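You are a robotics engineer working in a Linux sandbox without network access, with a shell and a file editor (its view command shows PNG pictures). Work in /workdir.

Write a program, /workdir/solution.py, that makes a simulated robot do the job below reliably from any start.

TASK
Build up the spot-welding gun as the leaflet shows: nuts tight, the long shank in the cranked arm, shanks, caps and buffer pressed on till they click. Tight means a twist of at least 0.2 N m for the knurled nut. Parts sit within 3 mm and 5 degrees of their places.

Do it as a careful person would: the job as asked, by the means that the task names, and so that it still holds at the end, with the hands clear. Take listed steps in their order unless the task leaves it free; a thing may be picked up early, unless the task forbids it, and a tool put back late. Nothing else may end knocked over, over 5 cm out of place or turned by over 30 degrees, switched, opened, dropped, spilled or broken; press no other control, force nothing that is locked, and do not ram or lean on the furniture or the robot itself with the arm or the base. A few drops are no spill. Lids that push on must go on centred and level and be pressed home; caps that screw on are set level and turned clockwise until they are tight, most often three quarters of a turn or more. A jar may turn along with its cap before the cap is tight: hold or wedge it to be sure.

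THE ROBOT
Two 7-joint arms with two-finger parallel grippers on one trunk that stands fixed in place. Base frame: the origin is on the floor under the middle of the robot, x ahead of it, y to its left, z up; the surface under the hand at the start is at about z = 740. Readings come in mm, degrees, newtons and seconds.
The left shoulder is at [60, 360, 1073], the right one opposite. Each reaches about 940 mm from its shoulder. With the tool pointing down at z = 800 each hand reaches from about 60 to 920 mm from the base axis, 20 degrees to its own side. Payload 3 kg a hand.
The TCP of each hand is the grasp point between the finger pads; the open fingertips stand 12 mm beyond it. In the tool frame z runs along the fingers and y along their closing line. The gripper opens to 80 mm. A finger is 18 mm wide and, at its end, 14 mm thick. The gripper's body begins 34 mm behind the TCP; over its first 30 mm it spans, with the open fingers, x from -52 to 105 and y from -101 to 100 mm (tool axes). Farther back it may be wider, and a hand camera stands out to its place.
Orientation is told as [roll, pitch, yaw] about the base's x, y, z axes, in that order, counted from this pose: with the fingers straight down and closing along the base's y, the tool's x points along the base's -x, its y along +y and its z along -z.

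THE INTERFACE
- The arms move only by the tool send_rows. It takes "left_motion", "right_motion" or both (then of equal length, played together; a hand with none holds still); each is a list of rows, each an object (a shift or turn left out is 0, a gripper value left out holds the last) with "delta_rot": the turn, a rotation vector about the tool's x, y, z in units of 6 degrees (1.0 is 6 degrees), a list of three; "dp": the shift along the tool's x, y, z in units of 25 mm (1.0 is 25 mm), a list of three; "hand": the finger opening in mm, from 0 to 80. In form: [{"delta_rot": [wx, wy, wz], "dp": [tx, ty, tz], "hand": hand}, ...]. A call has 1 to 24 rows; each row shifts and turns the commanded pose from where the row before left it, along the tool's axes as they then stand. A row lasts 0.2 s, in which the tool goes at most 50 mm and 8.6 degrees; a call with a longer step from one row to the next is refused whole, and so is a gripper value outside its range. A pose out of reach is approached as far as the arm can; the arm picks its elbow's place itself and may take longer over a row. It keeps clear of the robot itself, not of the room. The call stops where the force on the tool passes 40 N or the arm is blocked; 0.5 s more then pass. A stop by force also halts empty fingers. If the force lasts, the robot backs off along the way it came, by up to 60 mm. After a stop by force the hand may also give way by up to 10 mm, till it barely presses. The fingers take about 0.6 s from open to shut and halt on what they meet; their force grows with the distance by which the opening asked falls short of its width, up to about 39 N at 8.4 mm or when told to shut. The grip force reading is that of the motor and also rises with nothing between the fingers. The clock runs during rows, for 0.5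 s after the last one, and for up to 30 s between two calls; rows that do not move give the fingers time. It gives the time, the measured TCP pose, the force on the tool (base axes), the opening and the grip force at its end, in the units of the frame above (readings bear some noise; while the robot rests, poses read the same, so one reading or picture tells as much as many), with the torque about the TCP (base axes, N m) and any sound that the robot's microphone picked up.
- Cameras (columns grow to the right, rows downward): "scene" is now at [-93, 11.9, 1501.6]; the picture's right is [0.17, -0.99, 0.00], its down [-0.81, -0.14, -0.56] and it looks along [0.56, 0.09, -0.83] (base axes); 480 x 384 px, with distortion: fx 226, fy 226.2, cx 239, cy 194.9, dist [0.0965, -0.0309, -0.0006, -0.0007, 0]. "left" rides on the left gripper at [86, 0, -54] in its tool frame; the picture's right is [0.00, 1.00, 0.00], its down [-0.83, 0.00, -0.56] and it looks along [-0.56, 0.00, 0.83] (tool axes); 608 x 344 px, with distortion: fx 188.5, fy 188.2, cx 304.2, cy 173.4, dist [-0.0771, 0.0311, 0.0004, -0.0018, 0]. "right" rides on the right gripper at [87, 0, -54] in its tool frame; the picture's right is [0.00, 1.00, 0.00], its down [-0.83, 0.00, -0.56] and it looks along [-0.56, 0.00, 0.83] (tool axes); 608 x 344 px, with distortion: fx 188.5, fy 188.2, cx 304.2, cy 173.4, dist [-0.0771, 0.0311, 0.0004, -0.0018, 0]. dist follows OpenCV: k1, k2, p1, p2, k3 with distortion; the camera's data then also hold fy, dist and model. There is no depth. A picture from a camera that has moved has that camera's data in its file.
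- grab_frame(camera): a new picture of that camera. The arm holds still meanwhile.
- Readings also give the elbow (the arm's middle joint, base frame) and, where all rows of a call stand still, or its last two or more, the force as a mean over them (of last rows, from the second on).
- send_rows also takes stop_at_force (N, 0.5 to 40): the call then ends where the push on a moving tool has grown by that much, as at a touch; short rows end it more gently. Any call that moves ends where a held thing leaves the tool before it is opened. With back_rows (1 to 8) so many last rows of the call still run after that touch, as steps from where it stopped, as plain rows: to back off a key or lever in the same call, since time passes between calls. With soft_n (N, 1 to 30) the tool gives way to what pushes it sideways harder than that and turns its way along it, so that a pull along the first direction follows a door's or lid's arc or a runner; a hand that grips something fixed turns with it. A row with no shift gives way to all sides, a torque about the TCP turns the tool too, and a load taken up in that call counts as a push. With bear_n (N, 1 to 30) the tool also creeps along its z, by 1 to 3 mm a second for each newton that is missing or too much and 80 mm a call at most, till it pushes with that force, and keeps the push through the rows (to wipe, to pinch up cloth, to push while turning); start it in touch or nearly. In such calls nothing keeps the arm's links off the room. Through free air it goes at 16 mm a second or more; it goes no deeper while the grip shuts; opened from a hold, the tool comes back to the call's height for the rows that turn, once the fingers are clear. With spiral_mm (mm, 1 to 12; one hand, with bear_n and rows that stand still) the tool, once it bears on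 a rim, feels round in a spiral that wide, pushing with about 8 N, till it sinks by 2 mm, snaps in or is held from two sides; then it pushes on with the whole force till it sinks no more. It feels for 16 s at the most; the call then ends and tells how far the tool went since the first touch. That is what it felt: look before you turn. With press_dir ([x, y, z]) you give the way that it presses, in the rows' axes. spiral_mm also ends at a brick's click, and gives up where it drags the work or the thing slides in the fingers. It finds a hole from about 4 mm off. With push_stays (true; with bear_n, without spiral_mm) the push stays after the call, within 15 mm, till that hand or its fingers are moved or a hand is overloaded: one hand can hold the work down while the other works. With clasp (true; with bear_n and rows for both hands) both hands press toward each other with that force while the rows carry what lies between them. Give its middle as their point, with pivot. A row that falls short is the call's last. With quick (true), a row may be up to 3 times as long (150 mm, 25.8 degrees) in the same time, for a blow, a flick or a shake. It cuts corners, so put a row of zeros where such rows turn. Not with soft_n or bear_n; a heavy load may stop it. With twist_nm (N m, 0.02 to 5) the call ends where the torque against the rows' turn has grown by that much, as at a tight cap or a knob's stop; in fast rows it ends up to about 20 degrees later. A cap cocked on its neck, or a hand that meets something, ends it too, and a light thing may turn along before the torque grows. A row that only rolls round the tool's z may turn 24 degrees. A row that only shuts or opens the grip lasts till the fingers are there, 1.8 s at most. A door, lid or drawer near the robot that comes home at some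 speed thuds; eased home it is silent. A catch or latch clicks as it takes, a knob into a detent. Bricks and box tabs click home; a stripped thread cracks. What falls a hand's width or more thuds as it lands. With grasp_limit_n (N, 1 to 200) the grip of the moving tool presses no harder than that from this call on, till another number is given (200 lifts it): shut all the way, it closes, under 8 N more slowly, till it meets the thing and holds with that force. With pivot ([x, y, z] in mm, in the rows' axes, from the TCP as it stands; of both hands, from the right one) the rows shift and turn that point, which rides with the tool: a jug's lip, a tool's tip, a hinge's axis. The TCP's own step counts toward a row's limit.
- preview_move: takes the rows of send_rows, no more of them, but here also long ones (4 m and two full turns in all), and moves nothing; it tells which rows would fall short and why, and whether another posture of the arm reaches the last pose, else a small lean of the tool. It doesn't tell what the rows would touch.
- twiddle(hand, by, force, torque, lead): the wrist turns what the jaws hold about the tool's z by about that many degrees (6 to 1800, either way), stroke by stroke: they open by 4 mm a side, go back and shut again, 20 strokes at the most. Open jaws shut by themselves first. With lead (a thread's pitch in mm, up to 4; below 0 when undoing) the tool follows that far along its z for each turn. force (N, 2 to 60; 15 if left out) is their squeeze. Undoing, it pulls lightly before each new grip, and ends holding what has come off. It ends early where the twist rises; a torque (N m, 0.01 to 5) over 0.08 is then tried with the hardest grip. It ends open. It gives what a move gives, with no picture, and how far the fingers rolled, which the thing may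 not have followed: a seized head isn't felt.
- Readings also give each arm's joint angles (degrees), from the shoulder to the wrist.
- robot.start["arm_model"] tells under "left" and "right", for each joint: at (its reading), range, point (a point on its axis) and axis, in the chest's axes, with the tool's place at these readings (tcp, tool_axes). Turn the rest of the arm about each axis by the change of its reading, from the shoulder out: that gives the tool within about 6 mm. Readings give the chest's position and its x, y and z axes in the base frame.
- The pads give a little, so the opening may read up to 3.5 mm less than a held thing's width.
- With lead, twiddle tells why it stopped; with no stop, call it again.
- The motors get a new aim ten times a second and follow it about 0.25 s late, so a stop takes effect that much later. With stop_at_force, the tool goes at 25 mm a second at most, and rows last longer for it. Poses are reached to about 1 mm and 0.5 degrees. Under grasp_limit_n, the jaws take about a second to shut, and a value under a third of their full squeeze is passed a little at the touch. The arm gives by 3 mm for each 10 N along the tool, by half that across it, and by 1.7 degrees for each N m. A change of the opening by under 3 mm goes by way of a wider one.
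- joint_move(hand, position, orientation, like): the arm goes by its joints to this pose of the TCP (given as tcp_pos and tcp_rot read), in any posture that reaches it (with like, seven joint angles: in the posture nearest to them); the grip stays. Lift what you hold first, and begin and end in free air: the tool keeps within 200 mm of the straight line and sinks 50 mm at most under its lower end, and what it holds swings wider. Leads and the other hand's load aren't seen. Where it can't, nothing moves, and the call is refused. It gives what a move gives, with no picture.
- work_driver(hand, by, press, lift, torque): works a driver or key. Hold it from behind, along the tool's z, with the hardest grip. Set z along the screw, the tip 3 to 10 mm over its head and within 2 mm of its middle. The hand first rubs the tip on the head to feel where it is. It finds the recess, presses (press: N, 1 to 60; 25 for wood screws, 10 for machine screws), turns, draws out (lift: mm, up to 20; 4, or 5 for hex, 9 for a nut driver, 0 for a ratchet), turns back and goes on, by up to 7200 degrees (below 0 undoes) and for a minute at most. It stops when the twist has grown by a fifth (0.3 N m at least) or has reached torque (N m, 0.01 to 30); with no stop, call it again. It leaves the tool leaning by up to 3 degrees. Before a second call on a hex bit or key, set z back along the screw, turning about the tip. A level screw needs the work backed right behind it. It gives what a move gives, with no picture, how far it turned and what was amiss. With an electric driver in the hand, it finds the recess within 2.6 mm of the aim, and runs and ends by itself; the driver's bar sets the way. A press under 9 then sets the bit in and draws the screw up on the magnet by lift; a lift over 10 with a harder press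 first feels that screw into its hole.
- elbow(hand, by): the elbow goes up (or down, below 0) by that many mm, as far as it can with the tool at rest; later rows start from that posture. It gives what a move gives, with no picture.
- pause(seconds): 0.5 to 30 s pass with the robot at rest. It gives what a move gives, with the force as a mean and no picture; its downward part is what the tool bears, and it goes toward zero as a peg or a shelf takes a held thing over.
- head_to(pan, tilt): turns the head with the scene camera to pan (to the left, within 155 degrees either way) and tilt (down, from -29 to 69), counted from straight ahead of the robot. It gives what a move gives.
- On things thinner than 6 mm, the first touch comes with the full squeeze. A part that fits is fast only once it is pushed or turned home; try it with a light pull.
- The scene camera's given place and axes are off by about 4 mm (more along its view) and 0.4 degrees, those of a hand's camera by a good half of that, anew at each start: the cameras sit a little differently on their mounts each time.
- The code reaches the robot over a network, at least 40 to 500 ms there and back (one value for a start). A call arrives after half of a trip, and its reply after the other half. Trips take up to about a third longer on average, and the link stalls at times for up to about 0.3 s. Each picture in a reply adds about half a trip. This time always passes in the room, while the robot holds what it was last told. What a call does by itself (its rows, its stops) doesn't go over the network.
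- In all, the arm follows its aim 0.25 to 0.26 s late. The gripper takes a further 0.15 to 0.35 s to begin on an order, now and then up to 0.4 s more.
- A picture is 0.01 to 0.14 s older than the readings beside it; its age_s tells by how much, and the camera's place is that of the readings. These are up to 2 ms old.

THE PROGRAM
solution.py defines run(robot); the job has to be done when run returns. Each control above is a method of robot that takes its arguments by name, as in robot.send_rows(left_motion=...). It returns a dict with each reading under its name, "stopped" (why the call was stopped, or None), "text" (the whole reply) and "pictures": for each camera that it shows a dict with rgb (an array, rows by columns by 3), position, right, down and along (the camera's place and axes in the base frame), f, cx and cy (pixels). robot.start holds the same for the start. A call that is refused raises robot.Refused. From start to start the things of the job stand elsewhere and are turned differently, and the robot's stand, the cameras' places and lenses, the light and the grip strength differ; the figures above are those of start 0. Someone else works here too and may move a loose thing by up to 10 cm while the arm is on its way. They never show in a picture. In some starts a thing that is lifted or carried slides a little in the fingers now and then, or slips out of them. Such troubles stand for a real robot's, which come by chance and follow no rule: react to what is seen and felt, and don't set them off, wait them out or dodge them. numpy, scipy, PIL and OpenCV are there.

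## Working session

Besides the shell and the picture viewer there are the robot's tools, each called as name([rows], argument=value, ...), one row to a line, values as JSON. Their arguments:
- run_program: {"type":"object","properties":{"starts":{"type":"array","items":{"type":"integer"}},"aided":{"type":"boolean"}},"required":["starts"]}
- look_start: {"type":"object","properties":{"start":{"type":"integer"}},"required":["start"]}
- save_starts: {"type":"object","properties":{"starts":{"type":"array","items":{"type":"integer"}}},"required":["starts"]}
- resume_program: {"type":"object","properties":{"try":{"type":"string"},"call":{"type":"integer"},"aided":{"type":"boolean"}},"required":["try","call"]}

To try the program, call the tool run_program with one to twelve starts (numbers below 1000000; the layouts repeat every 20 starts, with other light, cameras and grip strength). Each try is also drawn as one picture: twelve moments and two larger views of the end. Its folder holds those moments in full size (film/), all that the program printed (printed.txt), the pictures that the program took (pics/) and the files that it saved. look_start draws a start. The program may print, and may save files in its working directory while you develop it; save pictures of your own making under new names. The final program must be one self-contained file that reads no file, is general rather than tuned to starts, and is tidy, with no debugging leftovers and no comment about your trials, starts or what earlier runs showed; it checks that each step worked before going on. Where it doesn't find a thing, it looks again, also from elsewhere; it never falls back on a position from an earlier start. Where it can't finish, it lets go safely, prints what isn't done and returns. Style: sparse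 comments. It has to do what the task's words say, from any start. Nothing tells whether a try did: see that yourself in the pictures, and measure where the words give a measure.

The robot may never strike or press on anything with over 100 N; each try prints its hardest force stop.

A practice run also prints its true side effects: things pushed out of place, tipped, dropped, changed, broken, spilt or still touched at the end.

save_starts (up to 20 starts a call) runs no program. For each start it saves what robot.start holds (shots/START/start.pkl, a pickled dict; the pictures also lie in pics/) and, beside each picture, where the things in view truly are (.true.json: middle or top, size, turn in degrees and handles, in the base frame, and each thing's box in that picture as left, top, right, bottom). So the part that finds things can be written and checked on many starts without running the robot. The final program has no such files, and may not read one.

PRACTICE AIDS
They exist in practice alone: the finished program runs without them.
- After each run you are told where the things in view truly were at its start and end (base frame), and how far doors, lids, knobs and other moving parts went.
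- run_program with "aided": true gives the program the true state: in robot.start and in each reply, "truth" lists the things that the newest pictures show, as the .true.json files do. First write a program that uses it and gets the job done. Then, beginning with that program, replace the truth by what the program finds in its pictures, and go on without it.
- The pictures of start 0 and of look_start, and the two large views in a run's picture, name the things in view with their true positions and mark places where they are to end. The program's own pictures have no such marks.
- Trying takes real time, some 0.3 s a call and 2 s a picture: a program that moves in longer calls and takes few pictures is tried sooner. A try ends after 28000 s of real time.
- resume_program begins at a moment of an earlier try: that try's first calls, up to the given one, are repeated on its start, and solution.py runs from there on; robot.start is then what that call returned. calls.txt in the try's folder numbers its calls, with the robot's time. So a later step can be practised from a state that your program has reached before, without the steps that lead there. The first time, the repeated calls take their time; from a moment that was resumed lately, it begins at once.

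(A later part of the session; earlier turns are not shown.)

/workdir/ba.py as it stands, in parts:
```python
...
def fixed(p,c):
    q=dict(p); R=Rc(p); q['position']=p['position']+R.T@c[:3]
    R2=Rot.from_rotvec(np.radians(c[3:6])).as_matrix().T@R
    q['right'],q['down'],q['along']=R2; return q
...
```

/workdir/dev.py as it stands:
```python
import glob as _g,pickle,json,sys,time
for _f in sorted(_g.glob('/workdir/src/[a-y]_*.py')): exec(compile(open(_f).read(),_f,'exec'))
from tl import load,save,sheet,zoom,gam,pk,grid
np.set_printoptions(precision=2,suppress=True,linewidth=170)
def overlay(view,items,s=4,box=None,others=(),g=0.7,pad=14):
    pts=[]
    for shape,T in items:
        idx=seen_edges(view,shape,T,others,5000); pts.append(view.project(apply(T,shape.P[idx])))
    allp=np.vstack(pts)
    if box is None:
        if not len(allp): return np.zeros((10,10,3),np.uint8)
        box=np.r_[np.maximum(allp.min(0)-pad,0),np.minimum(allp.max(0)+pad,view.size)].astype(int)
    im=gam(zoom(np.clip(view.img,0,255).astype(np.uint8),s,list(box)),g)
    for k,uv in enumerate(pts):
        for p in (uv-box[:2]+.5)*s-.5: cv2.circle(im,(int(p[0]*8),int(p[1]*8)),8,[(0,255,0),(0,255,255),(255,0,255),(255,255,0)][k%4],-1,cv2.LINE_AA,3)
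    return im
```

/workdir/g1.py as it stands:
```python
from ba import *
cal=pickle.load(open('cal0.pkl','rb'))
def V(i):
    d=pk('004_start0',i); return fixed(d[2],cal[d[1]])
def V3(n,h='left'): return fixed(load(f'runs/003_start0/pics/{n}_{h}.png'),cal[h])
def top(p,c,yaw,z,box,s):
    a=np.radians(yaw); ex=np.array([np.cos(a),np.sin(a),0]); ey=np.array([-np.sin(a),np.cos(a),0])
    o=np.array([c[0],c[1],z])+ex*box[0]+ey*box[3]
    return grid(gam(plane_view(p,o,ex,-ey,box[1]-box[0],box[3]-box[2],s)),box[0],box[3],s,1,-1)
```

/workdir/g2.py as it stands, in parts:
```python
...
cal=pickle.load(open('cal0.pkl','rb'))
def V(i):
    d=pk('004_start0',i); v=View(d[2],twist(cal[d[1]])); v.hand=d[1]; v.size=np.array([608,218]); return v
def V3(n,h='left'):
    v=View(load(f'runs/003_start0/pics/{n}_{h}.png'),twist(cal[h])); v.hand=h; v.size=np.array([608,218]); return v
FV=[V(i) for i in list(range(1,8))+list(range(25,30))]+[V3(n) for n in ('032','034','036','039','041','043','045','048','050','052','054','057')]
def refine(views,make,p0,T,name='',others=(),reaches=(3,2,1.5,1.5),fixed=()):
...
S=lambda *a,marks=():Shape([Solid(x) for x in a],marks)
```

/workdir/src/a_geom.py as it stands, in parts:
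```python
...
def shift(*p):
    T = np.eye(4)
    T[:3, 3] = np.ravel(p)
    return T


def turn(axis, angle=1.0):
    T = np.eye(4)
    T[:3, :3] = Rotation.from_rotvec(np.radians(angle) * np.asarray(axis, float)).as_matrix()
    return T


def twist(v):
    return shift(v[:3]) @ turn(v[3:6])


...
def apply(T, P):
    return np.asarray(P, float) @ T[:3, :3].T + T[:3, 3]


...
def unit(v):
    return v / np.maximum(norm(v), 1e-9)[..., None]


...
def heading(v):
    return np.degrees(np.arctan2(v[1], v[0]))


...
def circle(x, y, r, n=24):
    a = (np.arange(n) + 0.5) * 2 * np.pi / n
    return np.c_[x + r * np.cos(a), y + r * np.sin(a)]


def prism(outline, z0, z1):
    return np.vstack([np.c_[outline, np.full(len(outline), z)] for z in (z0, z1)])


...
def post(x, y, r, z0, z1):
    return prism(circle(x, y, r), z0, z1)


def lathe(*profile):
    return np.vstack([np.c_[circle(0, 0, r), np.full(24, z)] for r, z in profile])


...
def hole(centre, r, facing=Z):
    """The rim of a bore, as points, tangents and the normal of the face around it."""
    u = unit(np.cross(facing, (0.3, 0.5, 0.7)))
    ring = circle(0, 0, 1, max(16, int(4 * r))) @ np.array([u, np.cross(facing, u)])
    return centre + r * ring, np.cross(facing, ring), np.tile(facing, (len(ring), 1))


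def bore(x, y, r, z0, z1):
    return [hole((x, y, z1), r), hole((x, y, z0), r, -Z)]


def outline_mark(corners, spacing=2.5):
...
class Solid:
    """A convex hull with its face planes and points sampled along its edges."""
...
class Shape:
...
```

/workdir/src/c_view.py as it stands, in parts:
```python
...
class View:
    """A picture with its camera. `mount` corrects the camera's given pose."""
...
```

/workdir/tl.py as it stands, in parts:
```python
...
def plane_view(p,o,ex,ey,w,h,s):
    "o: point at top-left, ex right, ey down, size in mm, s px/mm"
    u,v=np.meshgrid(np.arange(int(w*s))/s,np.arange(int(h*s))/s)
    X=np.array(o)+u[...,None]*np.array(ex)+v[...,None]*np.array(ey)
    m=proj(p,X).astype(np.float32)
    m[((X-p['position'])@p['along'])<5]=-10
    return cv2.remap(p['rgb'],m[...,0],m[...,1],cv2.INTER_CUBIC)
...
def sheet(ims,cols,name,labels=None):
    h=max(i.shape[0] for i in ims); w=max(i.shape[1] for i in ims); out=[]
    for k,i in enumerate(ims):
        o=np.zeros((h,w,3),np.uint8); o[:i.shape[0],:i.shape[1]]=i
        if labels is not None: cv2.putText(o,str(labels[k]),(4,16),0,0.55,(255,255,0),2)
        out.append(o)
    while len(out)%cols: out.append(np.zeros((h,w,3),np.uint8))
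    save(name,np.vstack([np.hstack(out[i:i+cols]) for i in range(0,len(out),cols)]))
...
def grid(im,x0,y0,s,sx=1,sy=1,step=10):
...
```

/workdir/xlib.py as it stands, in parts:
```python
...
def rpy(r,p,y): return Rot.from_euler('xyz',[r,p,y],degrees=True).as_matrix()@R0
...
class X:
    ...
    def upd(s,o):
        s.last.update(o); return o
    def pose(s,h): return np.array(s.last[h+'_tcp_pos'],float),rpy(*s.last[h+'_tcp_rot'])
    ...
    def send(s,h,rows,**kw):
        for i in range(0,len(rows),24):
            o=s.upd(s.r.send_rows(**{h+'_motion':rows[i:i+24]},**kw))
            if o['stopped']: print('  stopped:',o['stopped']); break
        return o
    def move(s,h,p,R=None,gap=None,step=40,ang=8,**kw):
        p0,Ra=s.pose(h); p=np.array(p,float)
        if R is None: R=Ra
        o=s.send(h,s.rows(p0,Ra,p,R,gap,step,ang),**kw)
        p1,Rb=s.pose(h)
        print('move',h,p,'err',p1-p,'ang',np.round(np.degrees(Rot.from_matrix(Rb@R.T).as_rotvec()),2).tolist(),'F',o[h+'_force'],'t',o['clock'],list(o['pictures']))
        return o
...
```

View /workdir/v/a.png

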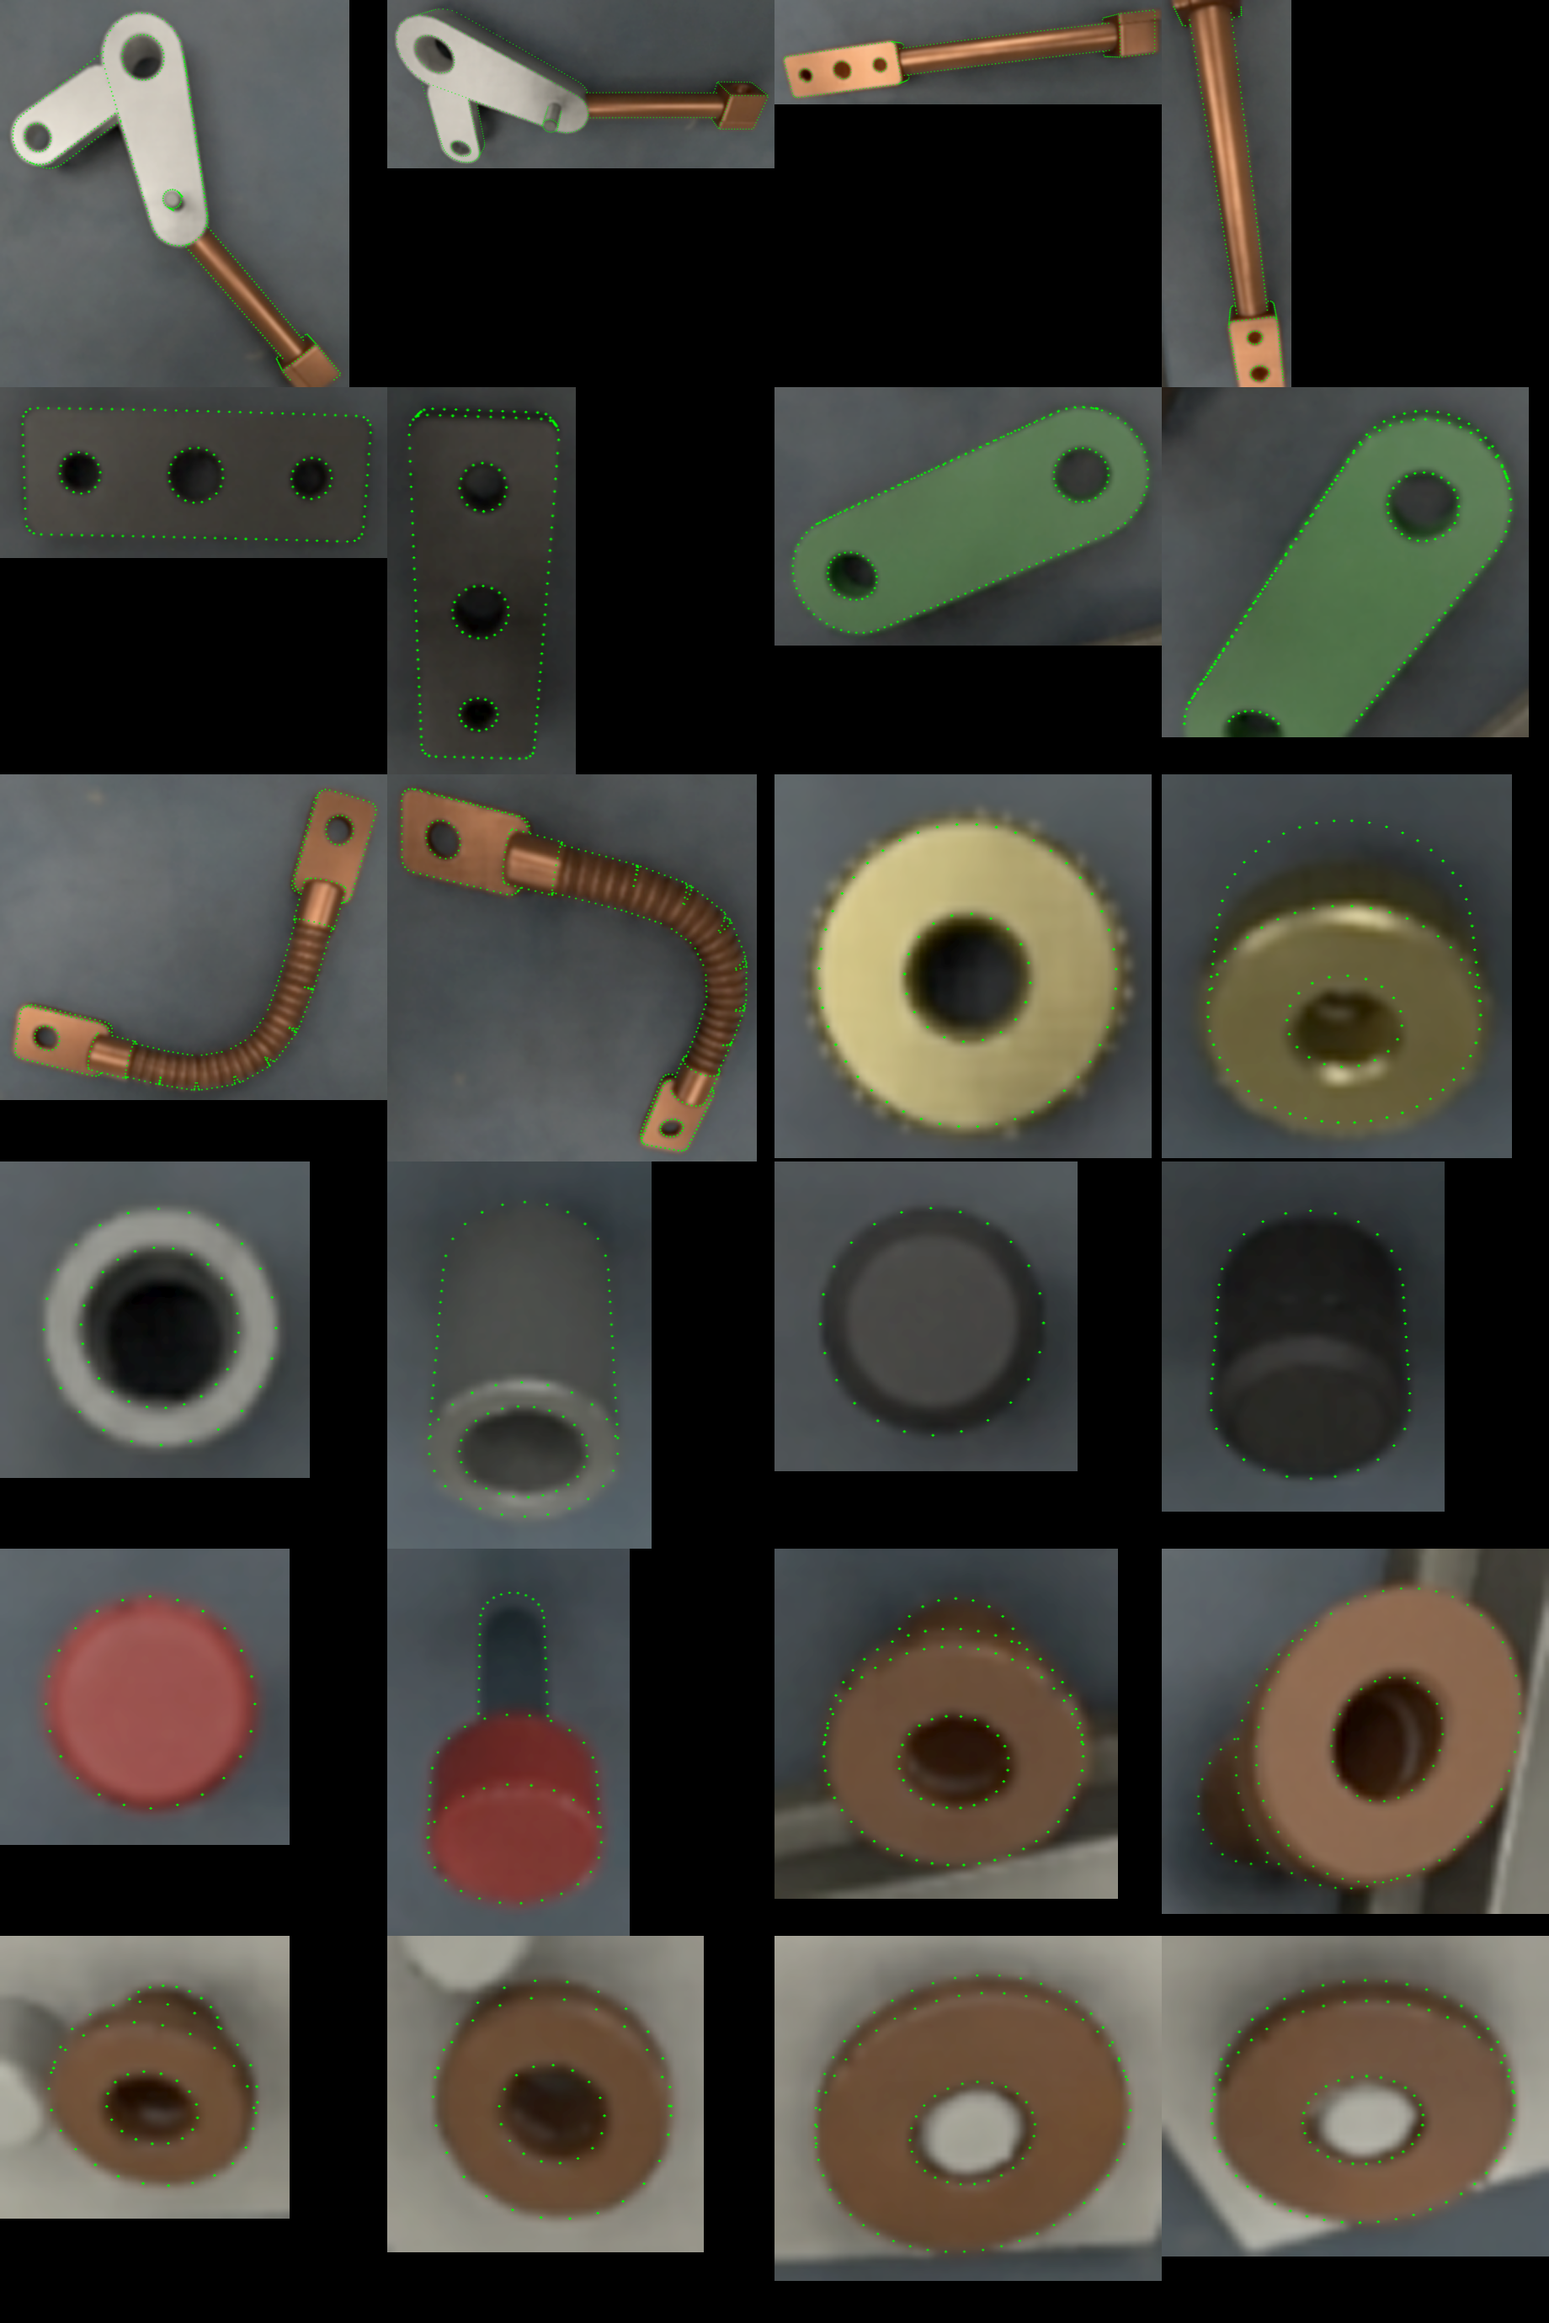

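```bash
cd /workdir; cat > g5.py <<'E'
from g2 import *
import g1
TV=[V(i) for i in (25,26,27,30,31,32,33,34,35,36,37)]+[V3(n,'right') for n in ('060','063','065','067')]
T=shift(533,-235,740)@turn(Z,-86.6)
T=fit(TV,S(box(-93,93,-93,93,0,8)),T,(4,4,0,0,0,3),(6,4,3,2))
refine(TV,lambda *p:S(box(*p)),(-93,93,-93,93,0,8),T,'tray'); print(T[:3,3],heading(T[:3,0]))
a=heading(T[:3,0])
ims=[g1.top(g1.V(30),T[:2,3],a,756,(-100,0,-100,-20),7),g1.top(g1.V(33),T[:2,3],a,756,(0,100,-100,-20),7)]
sheet(ims,2,'v/a.png')
def shank(y0,y1,y2,y3,r0,r1,r2,x,z): return S(rod((x,y0,z),(x,y1+.5,z),r0),rod((x,y1,z),(x,y2,z),r1),rod((x,y2-.5,z),(x,y3,z),r2))
refine(TV,shank,(-83,-68,-54,-46,5.7,8,5.7,-69,16),T,'short')
refine(TV,shank,(-80,-72,-44,-30,5.7,8,5.7,-23,16),T,'long')
for n,p in (('washerpeg',(-69,69,5,8,20)),('peg',(-10,69,4.5,8,22)),('peg',(69,69,4.5,8,22)),('peg',(-69,2,3,8,18)),('peg',(69,2,3,8,16)),('tube',(0,2,9,8,30))):
    refine(TV,lambda *p:S(post(*p)),p,T,n,reaches=(6,4,3,2,1.5))
d=pk('004_start0',51); v=View(d[2],twist(cal['left'])); print(d[4][0])
ims=[]
for i,ex in ((51,(1,0,0)),(52,(1,0,0))):
    d=pk('004_start0',i); p=g1.fixed(d[2],cal['left']); c=d[4][0]
    ims.append(grid(gam(g1.plane_view(p,c+[-120,0,150],ex,(0,0,-1),240,170,3.5),0.6),-120,150,3.5,1,-1))
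sheet([cv2.imread('v/a.png')[:,:,::-1],np.hstack(ims)],1,'v/a.png')
E
python3 g5.py
```

```text
tray       [-96.51, 93.14, -93.2, 94.46, 7.89, 7.83] score 0.91 4116
[ 535.51 -234.68  740.  ] -86.4914379003228
short      [-81.41, -66.54, -52.0, -44.75, 5.28, 8.35, 5.39, -68.9, 17.13] score 0.36 1114
long       [-80.83, -72.79, -45.72, -30.59, 5.24, 8.07, 5.58, -24.78, 13.57] score 0.48 1275
washerpeg  [-68.66, 66.52, 5.1, 7.98, 19.91] score 0.60 394
peg        [-8.67, 70.5, 1.36, 2.77, 19.82] score 0.39 460
peg        [69.83, 69.19, 3.22, 12.17, 22.65] score 0.26 265
peg        [-68.71, 4.83, 3.36, 8.6, 19.9] score 0.70 496
peg        [69.95, 4.58, 3.87, 8.2, 22.77] score 0.13 451
tube       [-2.39, 2.62, 6.45, 7.48, 27.69] score 0.43 578
[ 420.4 -100.4  949.7]
```

View /workdir/v/a.png

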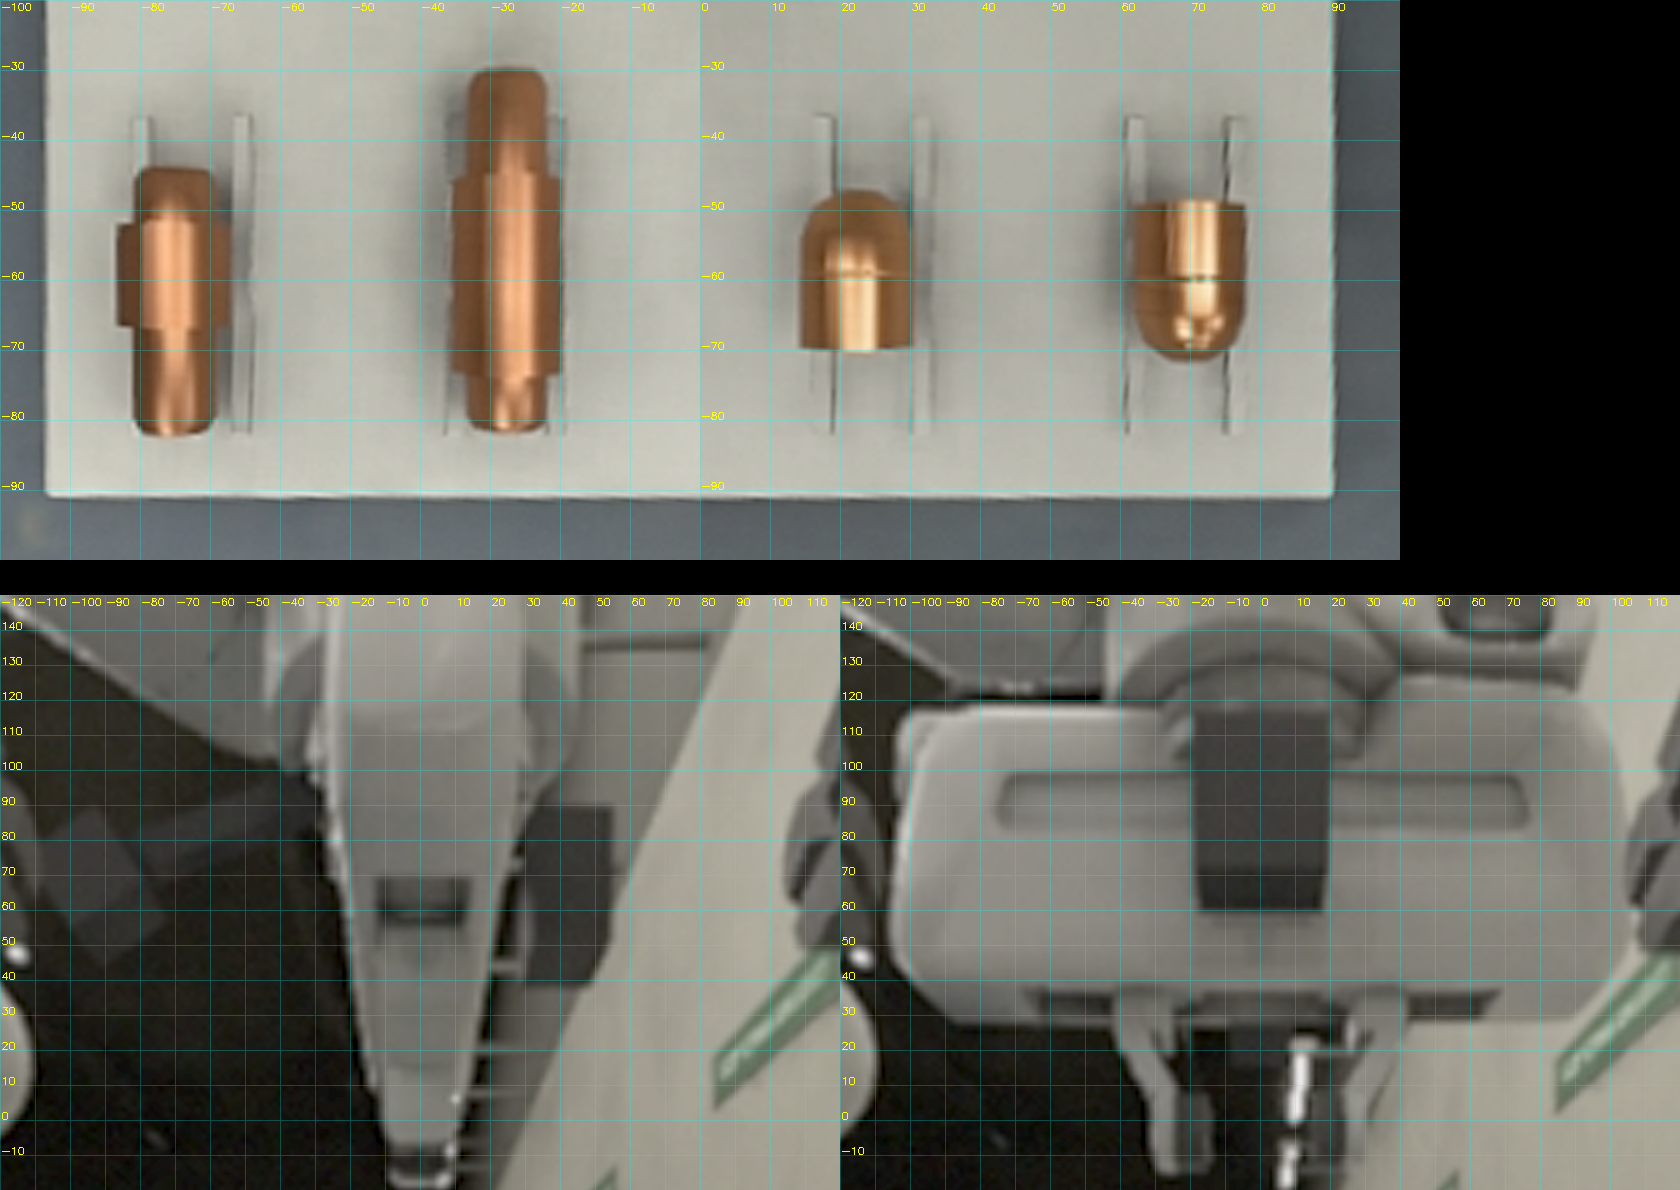

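```bash
cd /workdir; cat > src/b_model.py <<'E'


# ---------------------------------------------------------------- the things on the bench
# Gun frame: origin on the bench under the pivot post, x toward the transformer, y toward the cylinder.
# Each part goes to its place along its own -z.

STUDS = {'clamp': (-6, -100, 80), 'pivot': (0, 0, 85), 'post': (64, 0, 85), 'terminal': (38, -54, 74)}
CRANK_STUD = (-59.5, 32)
LINK = (8, 62)
PEG = (-44, 66)

GUN = Shape([
    Solid(box(-145.5, 169.5, -122, 87, 0, 8), 'steel'),
    Solid(box(-62, 165.5, -117, 83.2, 7, 19.5, 10), 'steel'),
    Solid(box(84, 161, -114, -36, 18, 71, 4), 'steel', edges=False),
    Solid(box(-40, 84.5, -113, -87.3, 18, 34), 'copper'),
    Solid(box(25, 84.5, -66.8, -41.3, 18, 54), 'copper'),
    Solid(box(-50, -34.2, -57.8, -40.2, 18, 54.3), 'white'),
    Solid(box(-135.9, -120.1, -109, -91.2, 7, 36.5), 'white'),
    Solid(box(-135.9, -120.1, 27, 44.8, 7, 36.5), 'white'),
    Solid(post(*LINK, 10.7, 34, 43.3), 'steel'),
    Solid(rod((17, 62, 38), (60, 62, 38), 4), edges=False),
    Solid(box(59, 161, 44, 80, 18, 60), edges=False),
    *[Solid(post(x, 0, 14.7, 18, 28.7), 'steel') for x in (0, 64)],
    *[Solid(post(x, 0, 6, 28, 70)) for x in (0, 64)],
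    *[Solid(post(x, y, 3.8, 30, z), edges=False) for x, y, z in STUDS.values()],
    *[Solid(post(x, -100, 3, 30, 65), edges=False) for x in (-28, 16)],
    Solid(post(*PEG, 3, 18, 46.5), edges=False),
    *[Solid(post(-133.5, y, 7, 7, 13), edges=False) for y in (-61, -1)],
], [outline_mark([(100.8, -93.9, 71.8), (147, -93.9, 71.8), (147, -53.8, 71.8), (100.8, -53.8, 71.8)]),
    hole((*LINK, 43.3), 4.7)])

CRADLES = (-72, -24, 24, 72)
TRAY = Shape([
    Solid(box(-95, 95, -94, 94, 0, 8), 'white'),
    *[Solid(box(x + dx - 1.2, x + dx + 1.2, -84, -37, 7, 11), edges=False) for x in CRADLES for dx in (-7, 7)],
    *[Solid(post(x, y, r, 7, z), edges=False) for x, y, r, z in
      ((-67, 66, 5.5, 20), (0, 66, 5.5, 24), (67, 66, 5, 24), (-67, 4, 3.5, 20), (67, 4, 3, 18), (0, 4, 9, 30))],
])

LEAFLET = Shape([Solid([(x, y, z) for x in (-212, 212) for y, z in ((0, 0), (162, 263), (230, 0))], 'white')])


def bush_shape(flange, body, bore_r, height):
    return Shape([Solid(post(0, 0, flange, height - 4, height), 'brown'), Solid(post(0, 0, body, 0, height - 3), 'brown')],
                 bore(0, 0, bore_r, 0, height))


def shank_shape(body):
    return Shape([Solid(lathe((4.3, 0), (5.5, 2), (5.6, 16)), 'copper'), Solid(post(0, 0, 8, 15.3, 15.3 + body), 'copper'),
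                  Solid(lathe((5.5, 15 + body), (5.4, 21 + body), (4.3, 22.7 + body)), 'copper')])


def three_holes(height):
    return [rim for x, r in ((-22, 3.8), (0, 5), (22, 3.8)) for rim in bore(x, 0, r, 0, height)]


def shunt_shape():
    path = [(-33, 0), (-55, 0), (-70, 1.5), (-82.5, 6), (-91.5, 14.5), (-96.5, 27), (-97.7, 40), (-97.7, 53)]
    solids = [box(-23, 11.7, -10.8, 10.8, 0, 4.2, 3), box(-108.5, -86.9, 62.9, 97.6, 0, 4.2, 3),
              rod((-19, 0, 7), (-33.5, 0, 7), 7.3), rod((-97.7, 67, 7), (-97.7, 52.5, 7), 7.3)]
    for a, b in zip(np.array(path), path[1:]):
        solids.append(rod((*(a - unit(b - a)), 7), (*(b + unit(b - a)), 7), 6.7))
    return Shape([Solid(s, 'copper') for s in solids], bore(0, 0, 4.8, 0, 4.2) + bore(-97.7, 85.9, 4.8, 0, 4.2))


SHAPES = {
    'straight arm': Shape([Solid(box(-32.7, 32.7, -12, 12, 0, 20, 2.5), 'copper'),
                           Solid(rod((-157, 0, 10), (-32, 0, 10), 8), 'copper'),
                           Solid(box(-178.3, -156, -12, 12, 0, 20), 'copper')],
                          three_holes(20) + [hole((-167, 12, 10), 6, Y)]),
    'clamp plate': Shape([Solid(box(-33, 33, -12, 12, 0, 10, 2.5), 'black')], three_holes(10)),
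    'nut': Shape([Solid(post(0, 0, 12.6, 5, 14.6), 'brass'), Solid(post(0, 0, 8, 0, 6), 'brass')], bore(0, 0, 4.9, 0, 14.6)),
    'buffer': Shape([Solid(lathe((9, 0), (9, 17), (7, 19)), 'black')], [hole((0, 0, 0), 3.6, -Z), hole((0, 0, 19), 7)]),
    'washer': Shape([Solid(post(0, 0, 17, 0, 4.8), 'brown')], bore(0, 0, 6.8, 0, 4.8)),
    'sleeve': Shape([Solid(post(0, 0, 9.8, 0, 30), 'grey')], bore(0, 0, 6.6, 0, 30)),
    'cranked arm': Shape([Solid(prism(np.vstack([circle(0, 0, 18.7), circle(-64.8, 36, 14)]), 0, 20), 'silver'),
                          Solid(prism(np.vstack([circle(0, 0, 12.4), circle(*LINK, 12.4)]), 10, 20), 'silver'),
                          Solid(rod((-163, 36, 10), (-66, 36, 10), 8), 'copper'),
                          Solid(box(-184.6, -162, 24, 48, 0, 20), 'copper'),
                          Solid(post(*CRANK_STUD, 3.8, 19, 40))],
                         bore(0, 0, 9.6, 0, 20) + bore(*LINK, 6.5, 10, 20) + [hole((-173, 24, 10), 6, -Y)]),
    'large bush': bush_shape(15, 8.7, 6.4, 24),
    'small bush': bush_shape(10, 5.7, 4.5, 14),
    'pin': Shape([Solid(post(0, 0, 9, 27.5, 38), 'red'), Solid(post(0, 0, 3.9, 0, 28))]),
    'side plate': Shape([Solid(prism(np.vstack([circle(-32, 0, 16), circle(32, 0, 16)]), 0, 9.8), 'green')],
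                        bore(-32, 0, 6.5, 0, 9.8) + bore(32, 0, 6.5, 0, 9.8)),
    'shunt': shunt_shape(),
    'short shank': shank_shape(14.6),
    'long shank': shank_shape(28.6),
    'cap': Shape([Solid(lathe((8, 0), (8, 13), (7.4, 16.5), (5.8, 19.7), (3, 22.3)), 'copper')], [hole((0, 0, 0), 5.8, -Z)]),
}


def finger_solids(gap):
    solids = []
    for side in (-1, 1):
        def section(half, inner, outer, z):
            return [(x, side * (gap / 2 + y), z) for x in (-half, half) for y in (inner, outer)]
        solids.append(section(9, 0, 14, 12) + section(9, 0, 15, -5))
        solids.append(section(9, 6, 15, -4) + section(10.5, 12, 27, -30) + section(10.5, 12, 27, -35))
        solids.append(section(10.5, 0, 27, -26) + section(10.5, 0, 27, -35))
    return [Solid(np.array(s, float), edges=False) for s in solids]


HAND_BODY = [Solid(s, edges=False) for s in (
    np.vstack([box(-19, 19, -90, 90, -35, -34), box(-24, 24, -103, 103, -55, -50), box(-32, 32, -103, 103, -130, -100)]),
    box(-54, -20, -22, 22, -92, -37),
    np.array([(x, y, z) for y in (-24, 24) for x, z in ((20, -80), (20, -110), (74, -50), (92, -42), (113, -74), (95, -100))]),
    post(0, 0, 62, -300, -125),
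)]
E
cat > x3.py <<'E'
def run(robot):
    x=X(robot); h='left'
    def rec(tag):
        o=x.upd(x.r.grab_frame(camera=h)); x.n+=1
        if x.n==1: print(o.keys())
        pickle.dump((tag,h,o['pictures'][h],x.pose(h),x.last['left_joint angles'],x.last['left_elbow']),open(f'p{x.n:03d}.pkl','wb'))
    x.move(h,[480,100,860],rpy(0,0,0)); rec((0,0,0))
    for d in [(0,.5,0)]*3+[(0,-.5,0)]*3+[(.7,0,0)]*3+[(-.7,0,0)]*3+[(0,0,5),(0,0,5),(0,0,-5),(0,0,-5)]:
        x.send(h,[{'dp':[a/25 for a in d]}]); rec(d)
    for d in ((0,.5,0),(0,.5,0),(.5,0,0),(-.5,0,0),(0,0,0),(0,0,0)):
        x.send(h,[{'dp':[d[0]/25,d[1]/25,-.2]},{'dp':[0,0,.2]}]); rec(('bob',d))
    print(robot.preview_move(left_motion=[{'dp':[-20,0,0]}]))
    print(robot.preview_move(left_motion=[{'dp':[9,7,0]},{'dp':[1,1,0]},{'dp':[1,1,0]}])['text'])
    print(robot.preview_move(left_motion=[{'dp':[1,1,0]}])['text'])
E
cat xlib.py x3.py > solution.py
```

```text
(no output)
```

run_program(starts=[0])

```text
start 0: the program ran to its end; ended at 26 s after 49 calls; force stops 0; side effects: none; picture: runs/005_start0/film.png
truly, at the start (base frame, mm): straight copper arm middle [257.0, 215.0, 750.0], turned -83.0 degrees; black clamp plate middle [352.0, 302.0, 745.0], turned -92.0 degrees; thrust washer middle [599.0, -163.0, 757.0], turned -87.0 degrees; cranked moving arm middle [482.0, 562.0, 760.0], turned -139.0 degrees; large pivot bush middle [502.0, -93.0, 752.0], turned -97.0 degrees; spacer sleeve middle [337.0, -248.0, 755.0], turned -38.0 degrees; green side plate middle [331.0, 111.0, 745.0], turned -83.0 degrees; small link bush middle [601.0, -211.0, 755.0], turned 175.0 degrees; link pin middle [274.0, -68.0, 759.0], turned 153.0 degrees; braided copper shunt middle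 [485.0, 353.0, 747.0], turned 166.0 degrees; knurled nut middle [248.0, 62.0, 747.0], turned 168.0 degrees; knurled nut middle [275.0, -273.0, 747.0], turned 76.0 degrees; knurled nut middle [268.0, -182.0, 747.0], turned 166.0 degrees; knurled nut middle [373.0, -184.0, 747.0], turned 78.0 degrees; knurled nut middle [331.0, 12.0, 747.0], turned 138.0 degrees; rubber buffer middle [395.0, -393.0, 749.0], turned 71.0 degrees
truly, at the end (base frame, mm): straight copper arm middle [257.0, 215.0, 750.0], turned -83.0 degrees; black clamp plate middle [352.0, 302.0, 745.0], turned -92.0 degrees; thrust washer middle [599.0, -163.0, 757.0], turned -87.0 degrees; cranked moving arm middle [482.0, 562.0, 760.0], turned -139.0 degrees; large pivot bush middle [502.0, -93.0, 752.0], turned -97.0 degrees; spacer sleeve middle [337.0, -248.0, 755.0], turned -38.0 degrees; green side plate middle [331.0, 111.0, 745.0], turned -83.0 degrees; small link bush middle [601.0, -211.0, 755.0], turned 175.0 degrees; link pin middle [274.0, -68.0, 759.0], turned 153.0 degrees; braided copper shunt middle [485.0, 353.0, 747.0], turned 166.0 degrees; knurled nut middle [248.0, 62.0, 747.0], turned 168.0 degrees; knurled nut middle [275.0, -273.0, 747.0], turned 76.0 degrees; knurled nut middle [268.0, -182.0, 747.0], turned 166.0 degrees; knurled nut middle [373.0, -184.0, 747.0], turned 78.0 degrees; knurled nut middle [331.0, 12.0, 747.0], turned 138.0 degrees; rubber buffer middle [395.0, -393.0, 749.0], turned 71.0 degrees
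move left [480. 100. 860.] err [-0.5 -1.9  1.4] ang [0.0, -0.1, 0.1] F [0.2, 0.5, -0.3] t 1.8 []
dict_keys(['stopped', 'text', 'taken', 'pictures'])
{'stopped': None, 'text': 'left hand would fall short: row 1 (row 1: the arm is stretched; short by 155.0 mm and 0.0 degrees; no clear posture reaches the last pose from here)', 'left hand would fall short': 'row 1 (row 1: the arm is stretched; short by 155.0 mm and 0.0 degrees; no clear posture reaches the last pose from here)', 'pictures': {}}
left hand would fall short: row 1, 2, 3 (row 1: joint 4 at its end (1 is at the shoulder); short by 47.0 mm and 0.0 degrees; no clear posture reaches the last pose from here; it does with the tool turned by [0.0, 15.0, 0.0] degrees about the base axes)
every row is in reach
```

```bash
cd /workdir; python3 - <<'E'
from g2 import *
import glob
G=shift(495.9,89.4,740)@turn(Z,-90)
G=fit(FV[:7],GUN,G,(2,2,1,0,0,1),(2,1.5,1.5)); print(G[:3,3],heading(G[:3,0]))
r=sorted(glob.glob('runs/*'))[-1][5:]; c=np.zeros(3)
for i in range(1,24):
    d=pk(r,i); v=View(d[2],twist(cal['left'])); v.size=np.array([608,218])
    step=d[0][1] if d[0][0]=='bob' else d[0]; c+=np.array(step)*(-1,1,-1)
    T=fit([v],GUN,G,(2,2,0,0,0,0),(2,1.5,1.5))
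    tip=apply(v.given,(0,41,93))
    if i==1: t0=tip; p0=d[3][0]
    print(c,'read',d[3][0]-p0-c,'cam',tip-t0-c,'gun',(T[:3,3]-G[:3,3])[:2])
E
```

```text
[495.89  89.19 739.87] -89.9524553914992
[0. 0. 0.] read [0. 0. 0.] cam [0. 0. 0.] gun [0.25 0.14]
[0.  0.5 0. ] read [ 0.9  1.3 -0.8] cam [ 1.15  1.38 -0.57] gun [0.42 0.09]
[0. 1. 0.] read [ 0.7  1.5 -0.8] cam [ 0.78  1.73 -0.34] gun [ 0.19 -0.04]
[0.  1.5 0. ] read [ 0.5  1.2 -1.8] cam [ 0.96  1.16 -1.56] gun [ 0.4  -0.08]
[0. 1. 0.] read [ 0.6  1.8 -0.7] cam [ 0.75  1.85 -0.57] gun [0.12 0.19]
[0.  0.5 0. ] read [ 0.6  2.4 -0.9] cam [ 0.74  2.36 -0.69] gun [0.11 0.16]
[0. 0. 0.] read [ 0.9  1.  -1.8] cam [ 1.35  1.34 -1.59] gun [0.49 0.05]
[-0.7  0.   0. ] read [ 0.9  0.9 -1.6] cam [ 0.96  1.15 -1.56] gun [0.25 0.15]
[-1.4  0.   0. ] read [ 0.3  0.7 -1.7] cam [ 0.68  1.04 -1.44] gun [0.23 0.16]
[-2.1  0.   0. ] read [-0.1  1.7 -1.4] cam [ 0.27  1.84 -1.24] gun [0.28 0.06]
[-1.4  0.   0. ] read [ 0.3  2.  -1.6] cam [ 0.55  1.96 -1.58] gun [0.19 0.03]
[-0.7  0.   0. ] read [ 0.8  2.2 -1.9] cam [ 1.25  2.07 -1.49] gun [ 0.64 -0.07]
[0. 0. 0.] read [ 0.9  2.3 -1.9] cam [ 1.04  2.08 -1.4 ] gun [ 0.57 -0.17]
[ 0.  0. -5.] read [ 0.6  1.8 -1.6] cam [ 0.75  1.96 -1.47] gun [0.34 0.05]
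[  0.   0. -10.] read [ 0.3  2.8 -1.6] cam [ 0.64  3.27 -1.59] gun [0.25 0.31]
[ 0.  0. -5.] read [ 0.1  3.  -1.9] cam [ 0.35  3.24 -1.38] gun [0.24 0.19]
[0. 0. 0.] read [ 0.4  3.1 -2.4] cam [ 0.79  3.12 -2.12] gun [0.6  0.09]
[0.  0.5 0. ] read [ 0.5  2.5 -1.9] cam [ 0.87  2.45 -1.64] gun [0.47 0.  ]
[0. 1. 0.] read [ 0.5  1.9 -2.6] cam [ 0.87  1.85 -2.36] gun [0.49 0.01]
[-0.5  1.   0. ] read [ 0.4  1.8 -2.3] cam [ 0.48  1.83 -2.24] gun [0.38 0.02]
[0. 1. 0.] read [ 0.8  2.  -1.6] cam [ 1.23  2.13 -1.91] gun [0.51 0.05]
[0. 1. 0.] read [ 1.1  2.2 -2.3] cam [ 1.25  2.04 -2.18] gun [ 0.36 -0.01]
[0. 1. 0.] read [ 0.8  2.9 -2.8] cam [ 0.86  2.96 -2.57] gun [ 0.2  -0.02]
```

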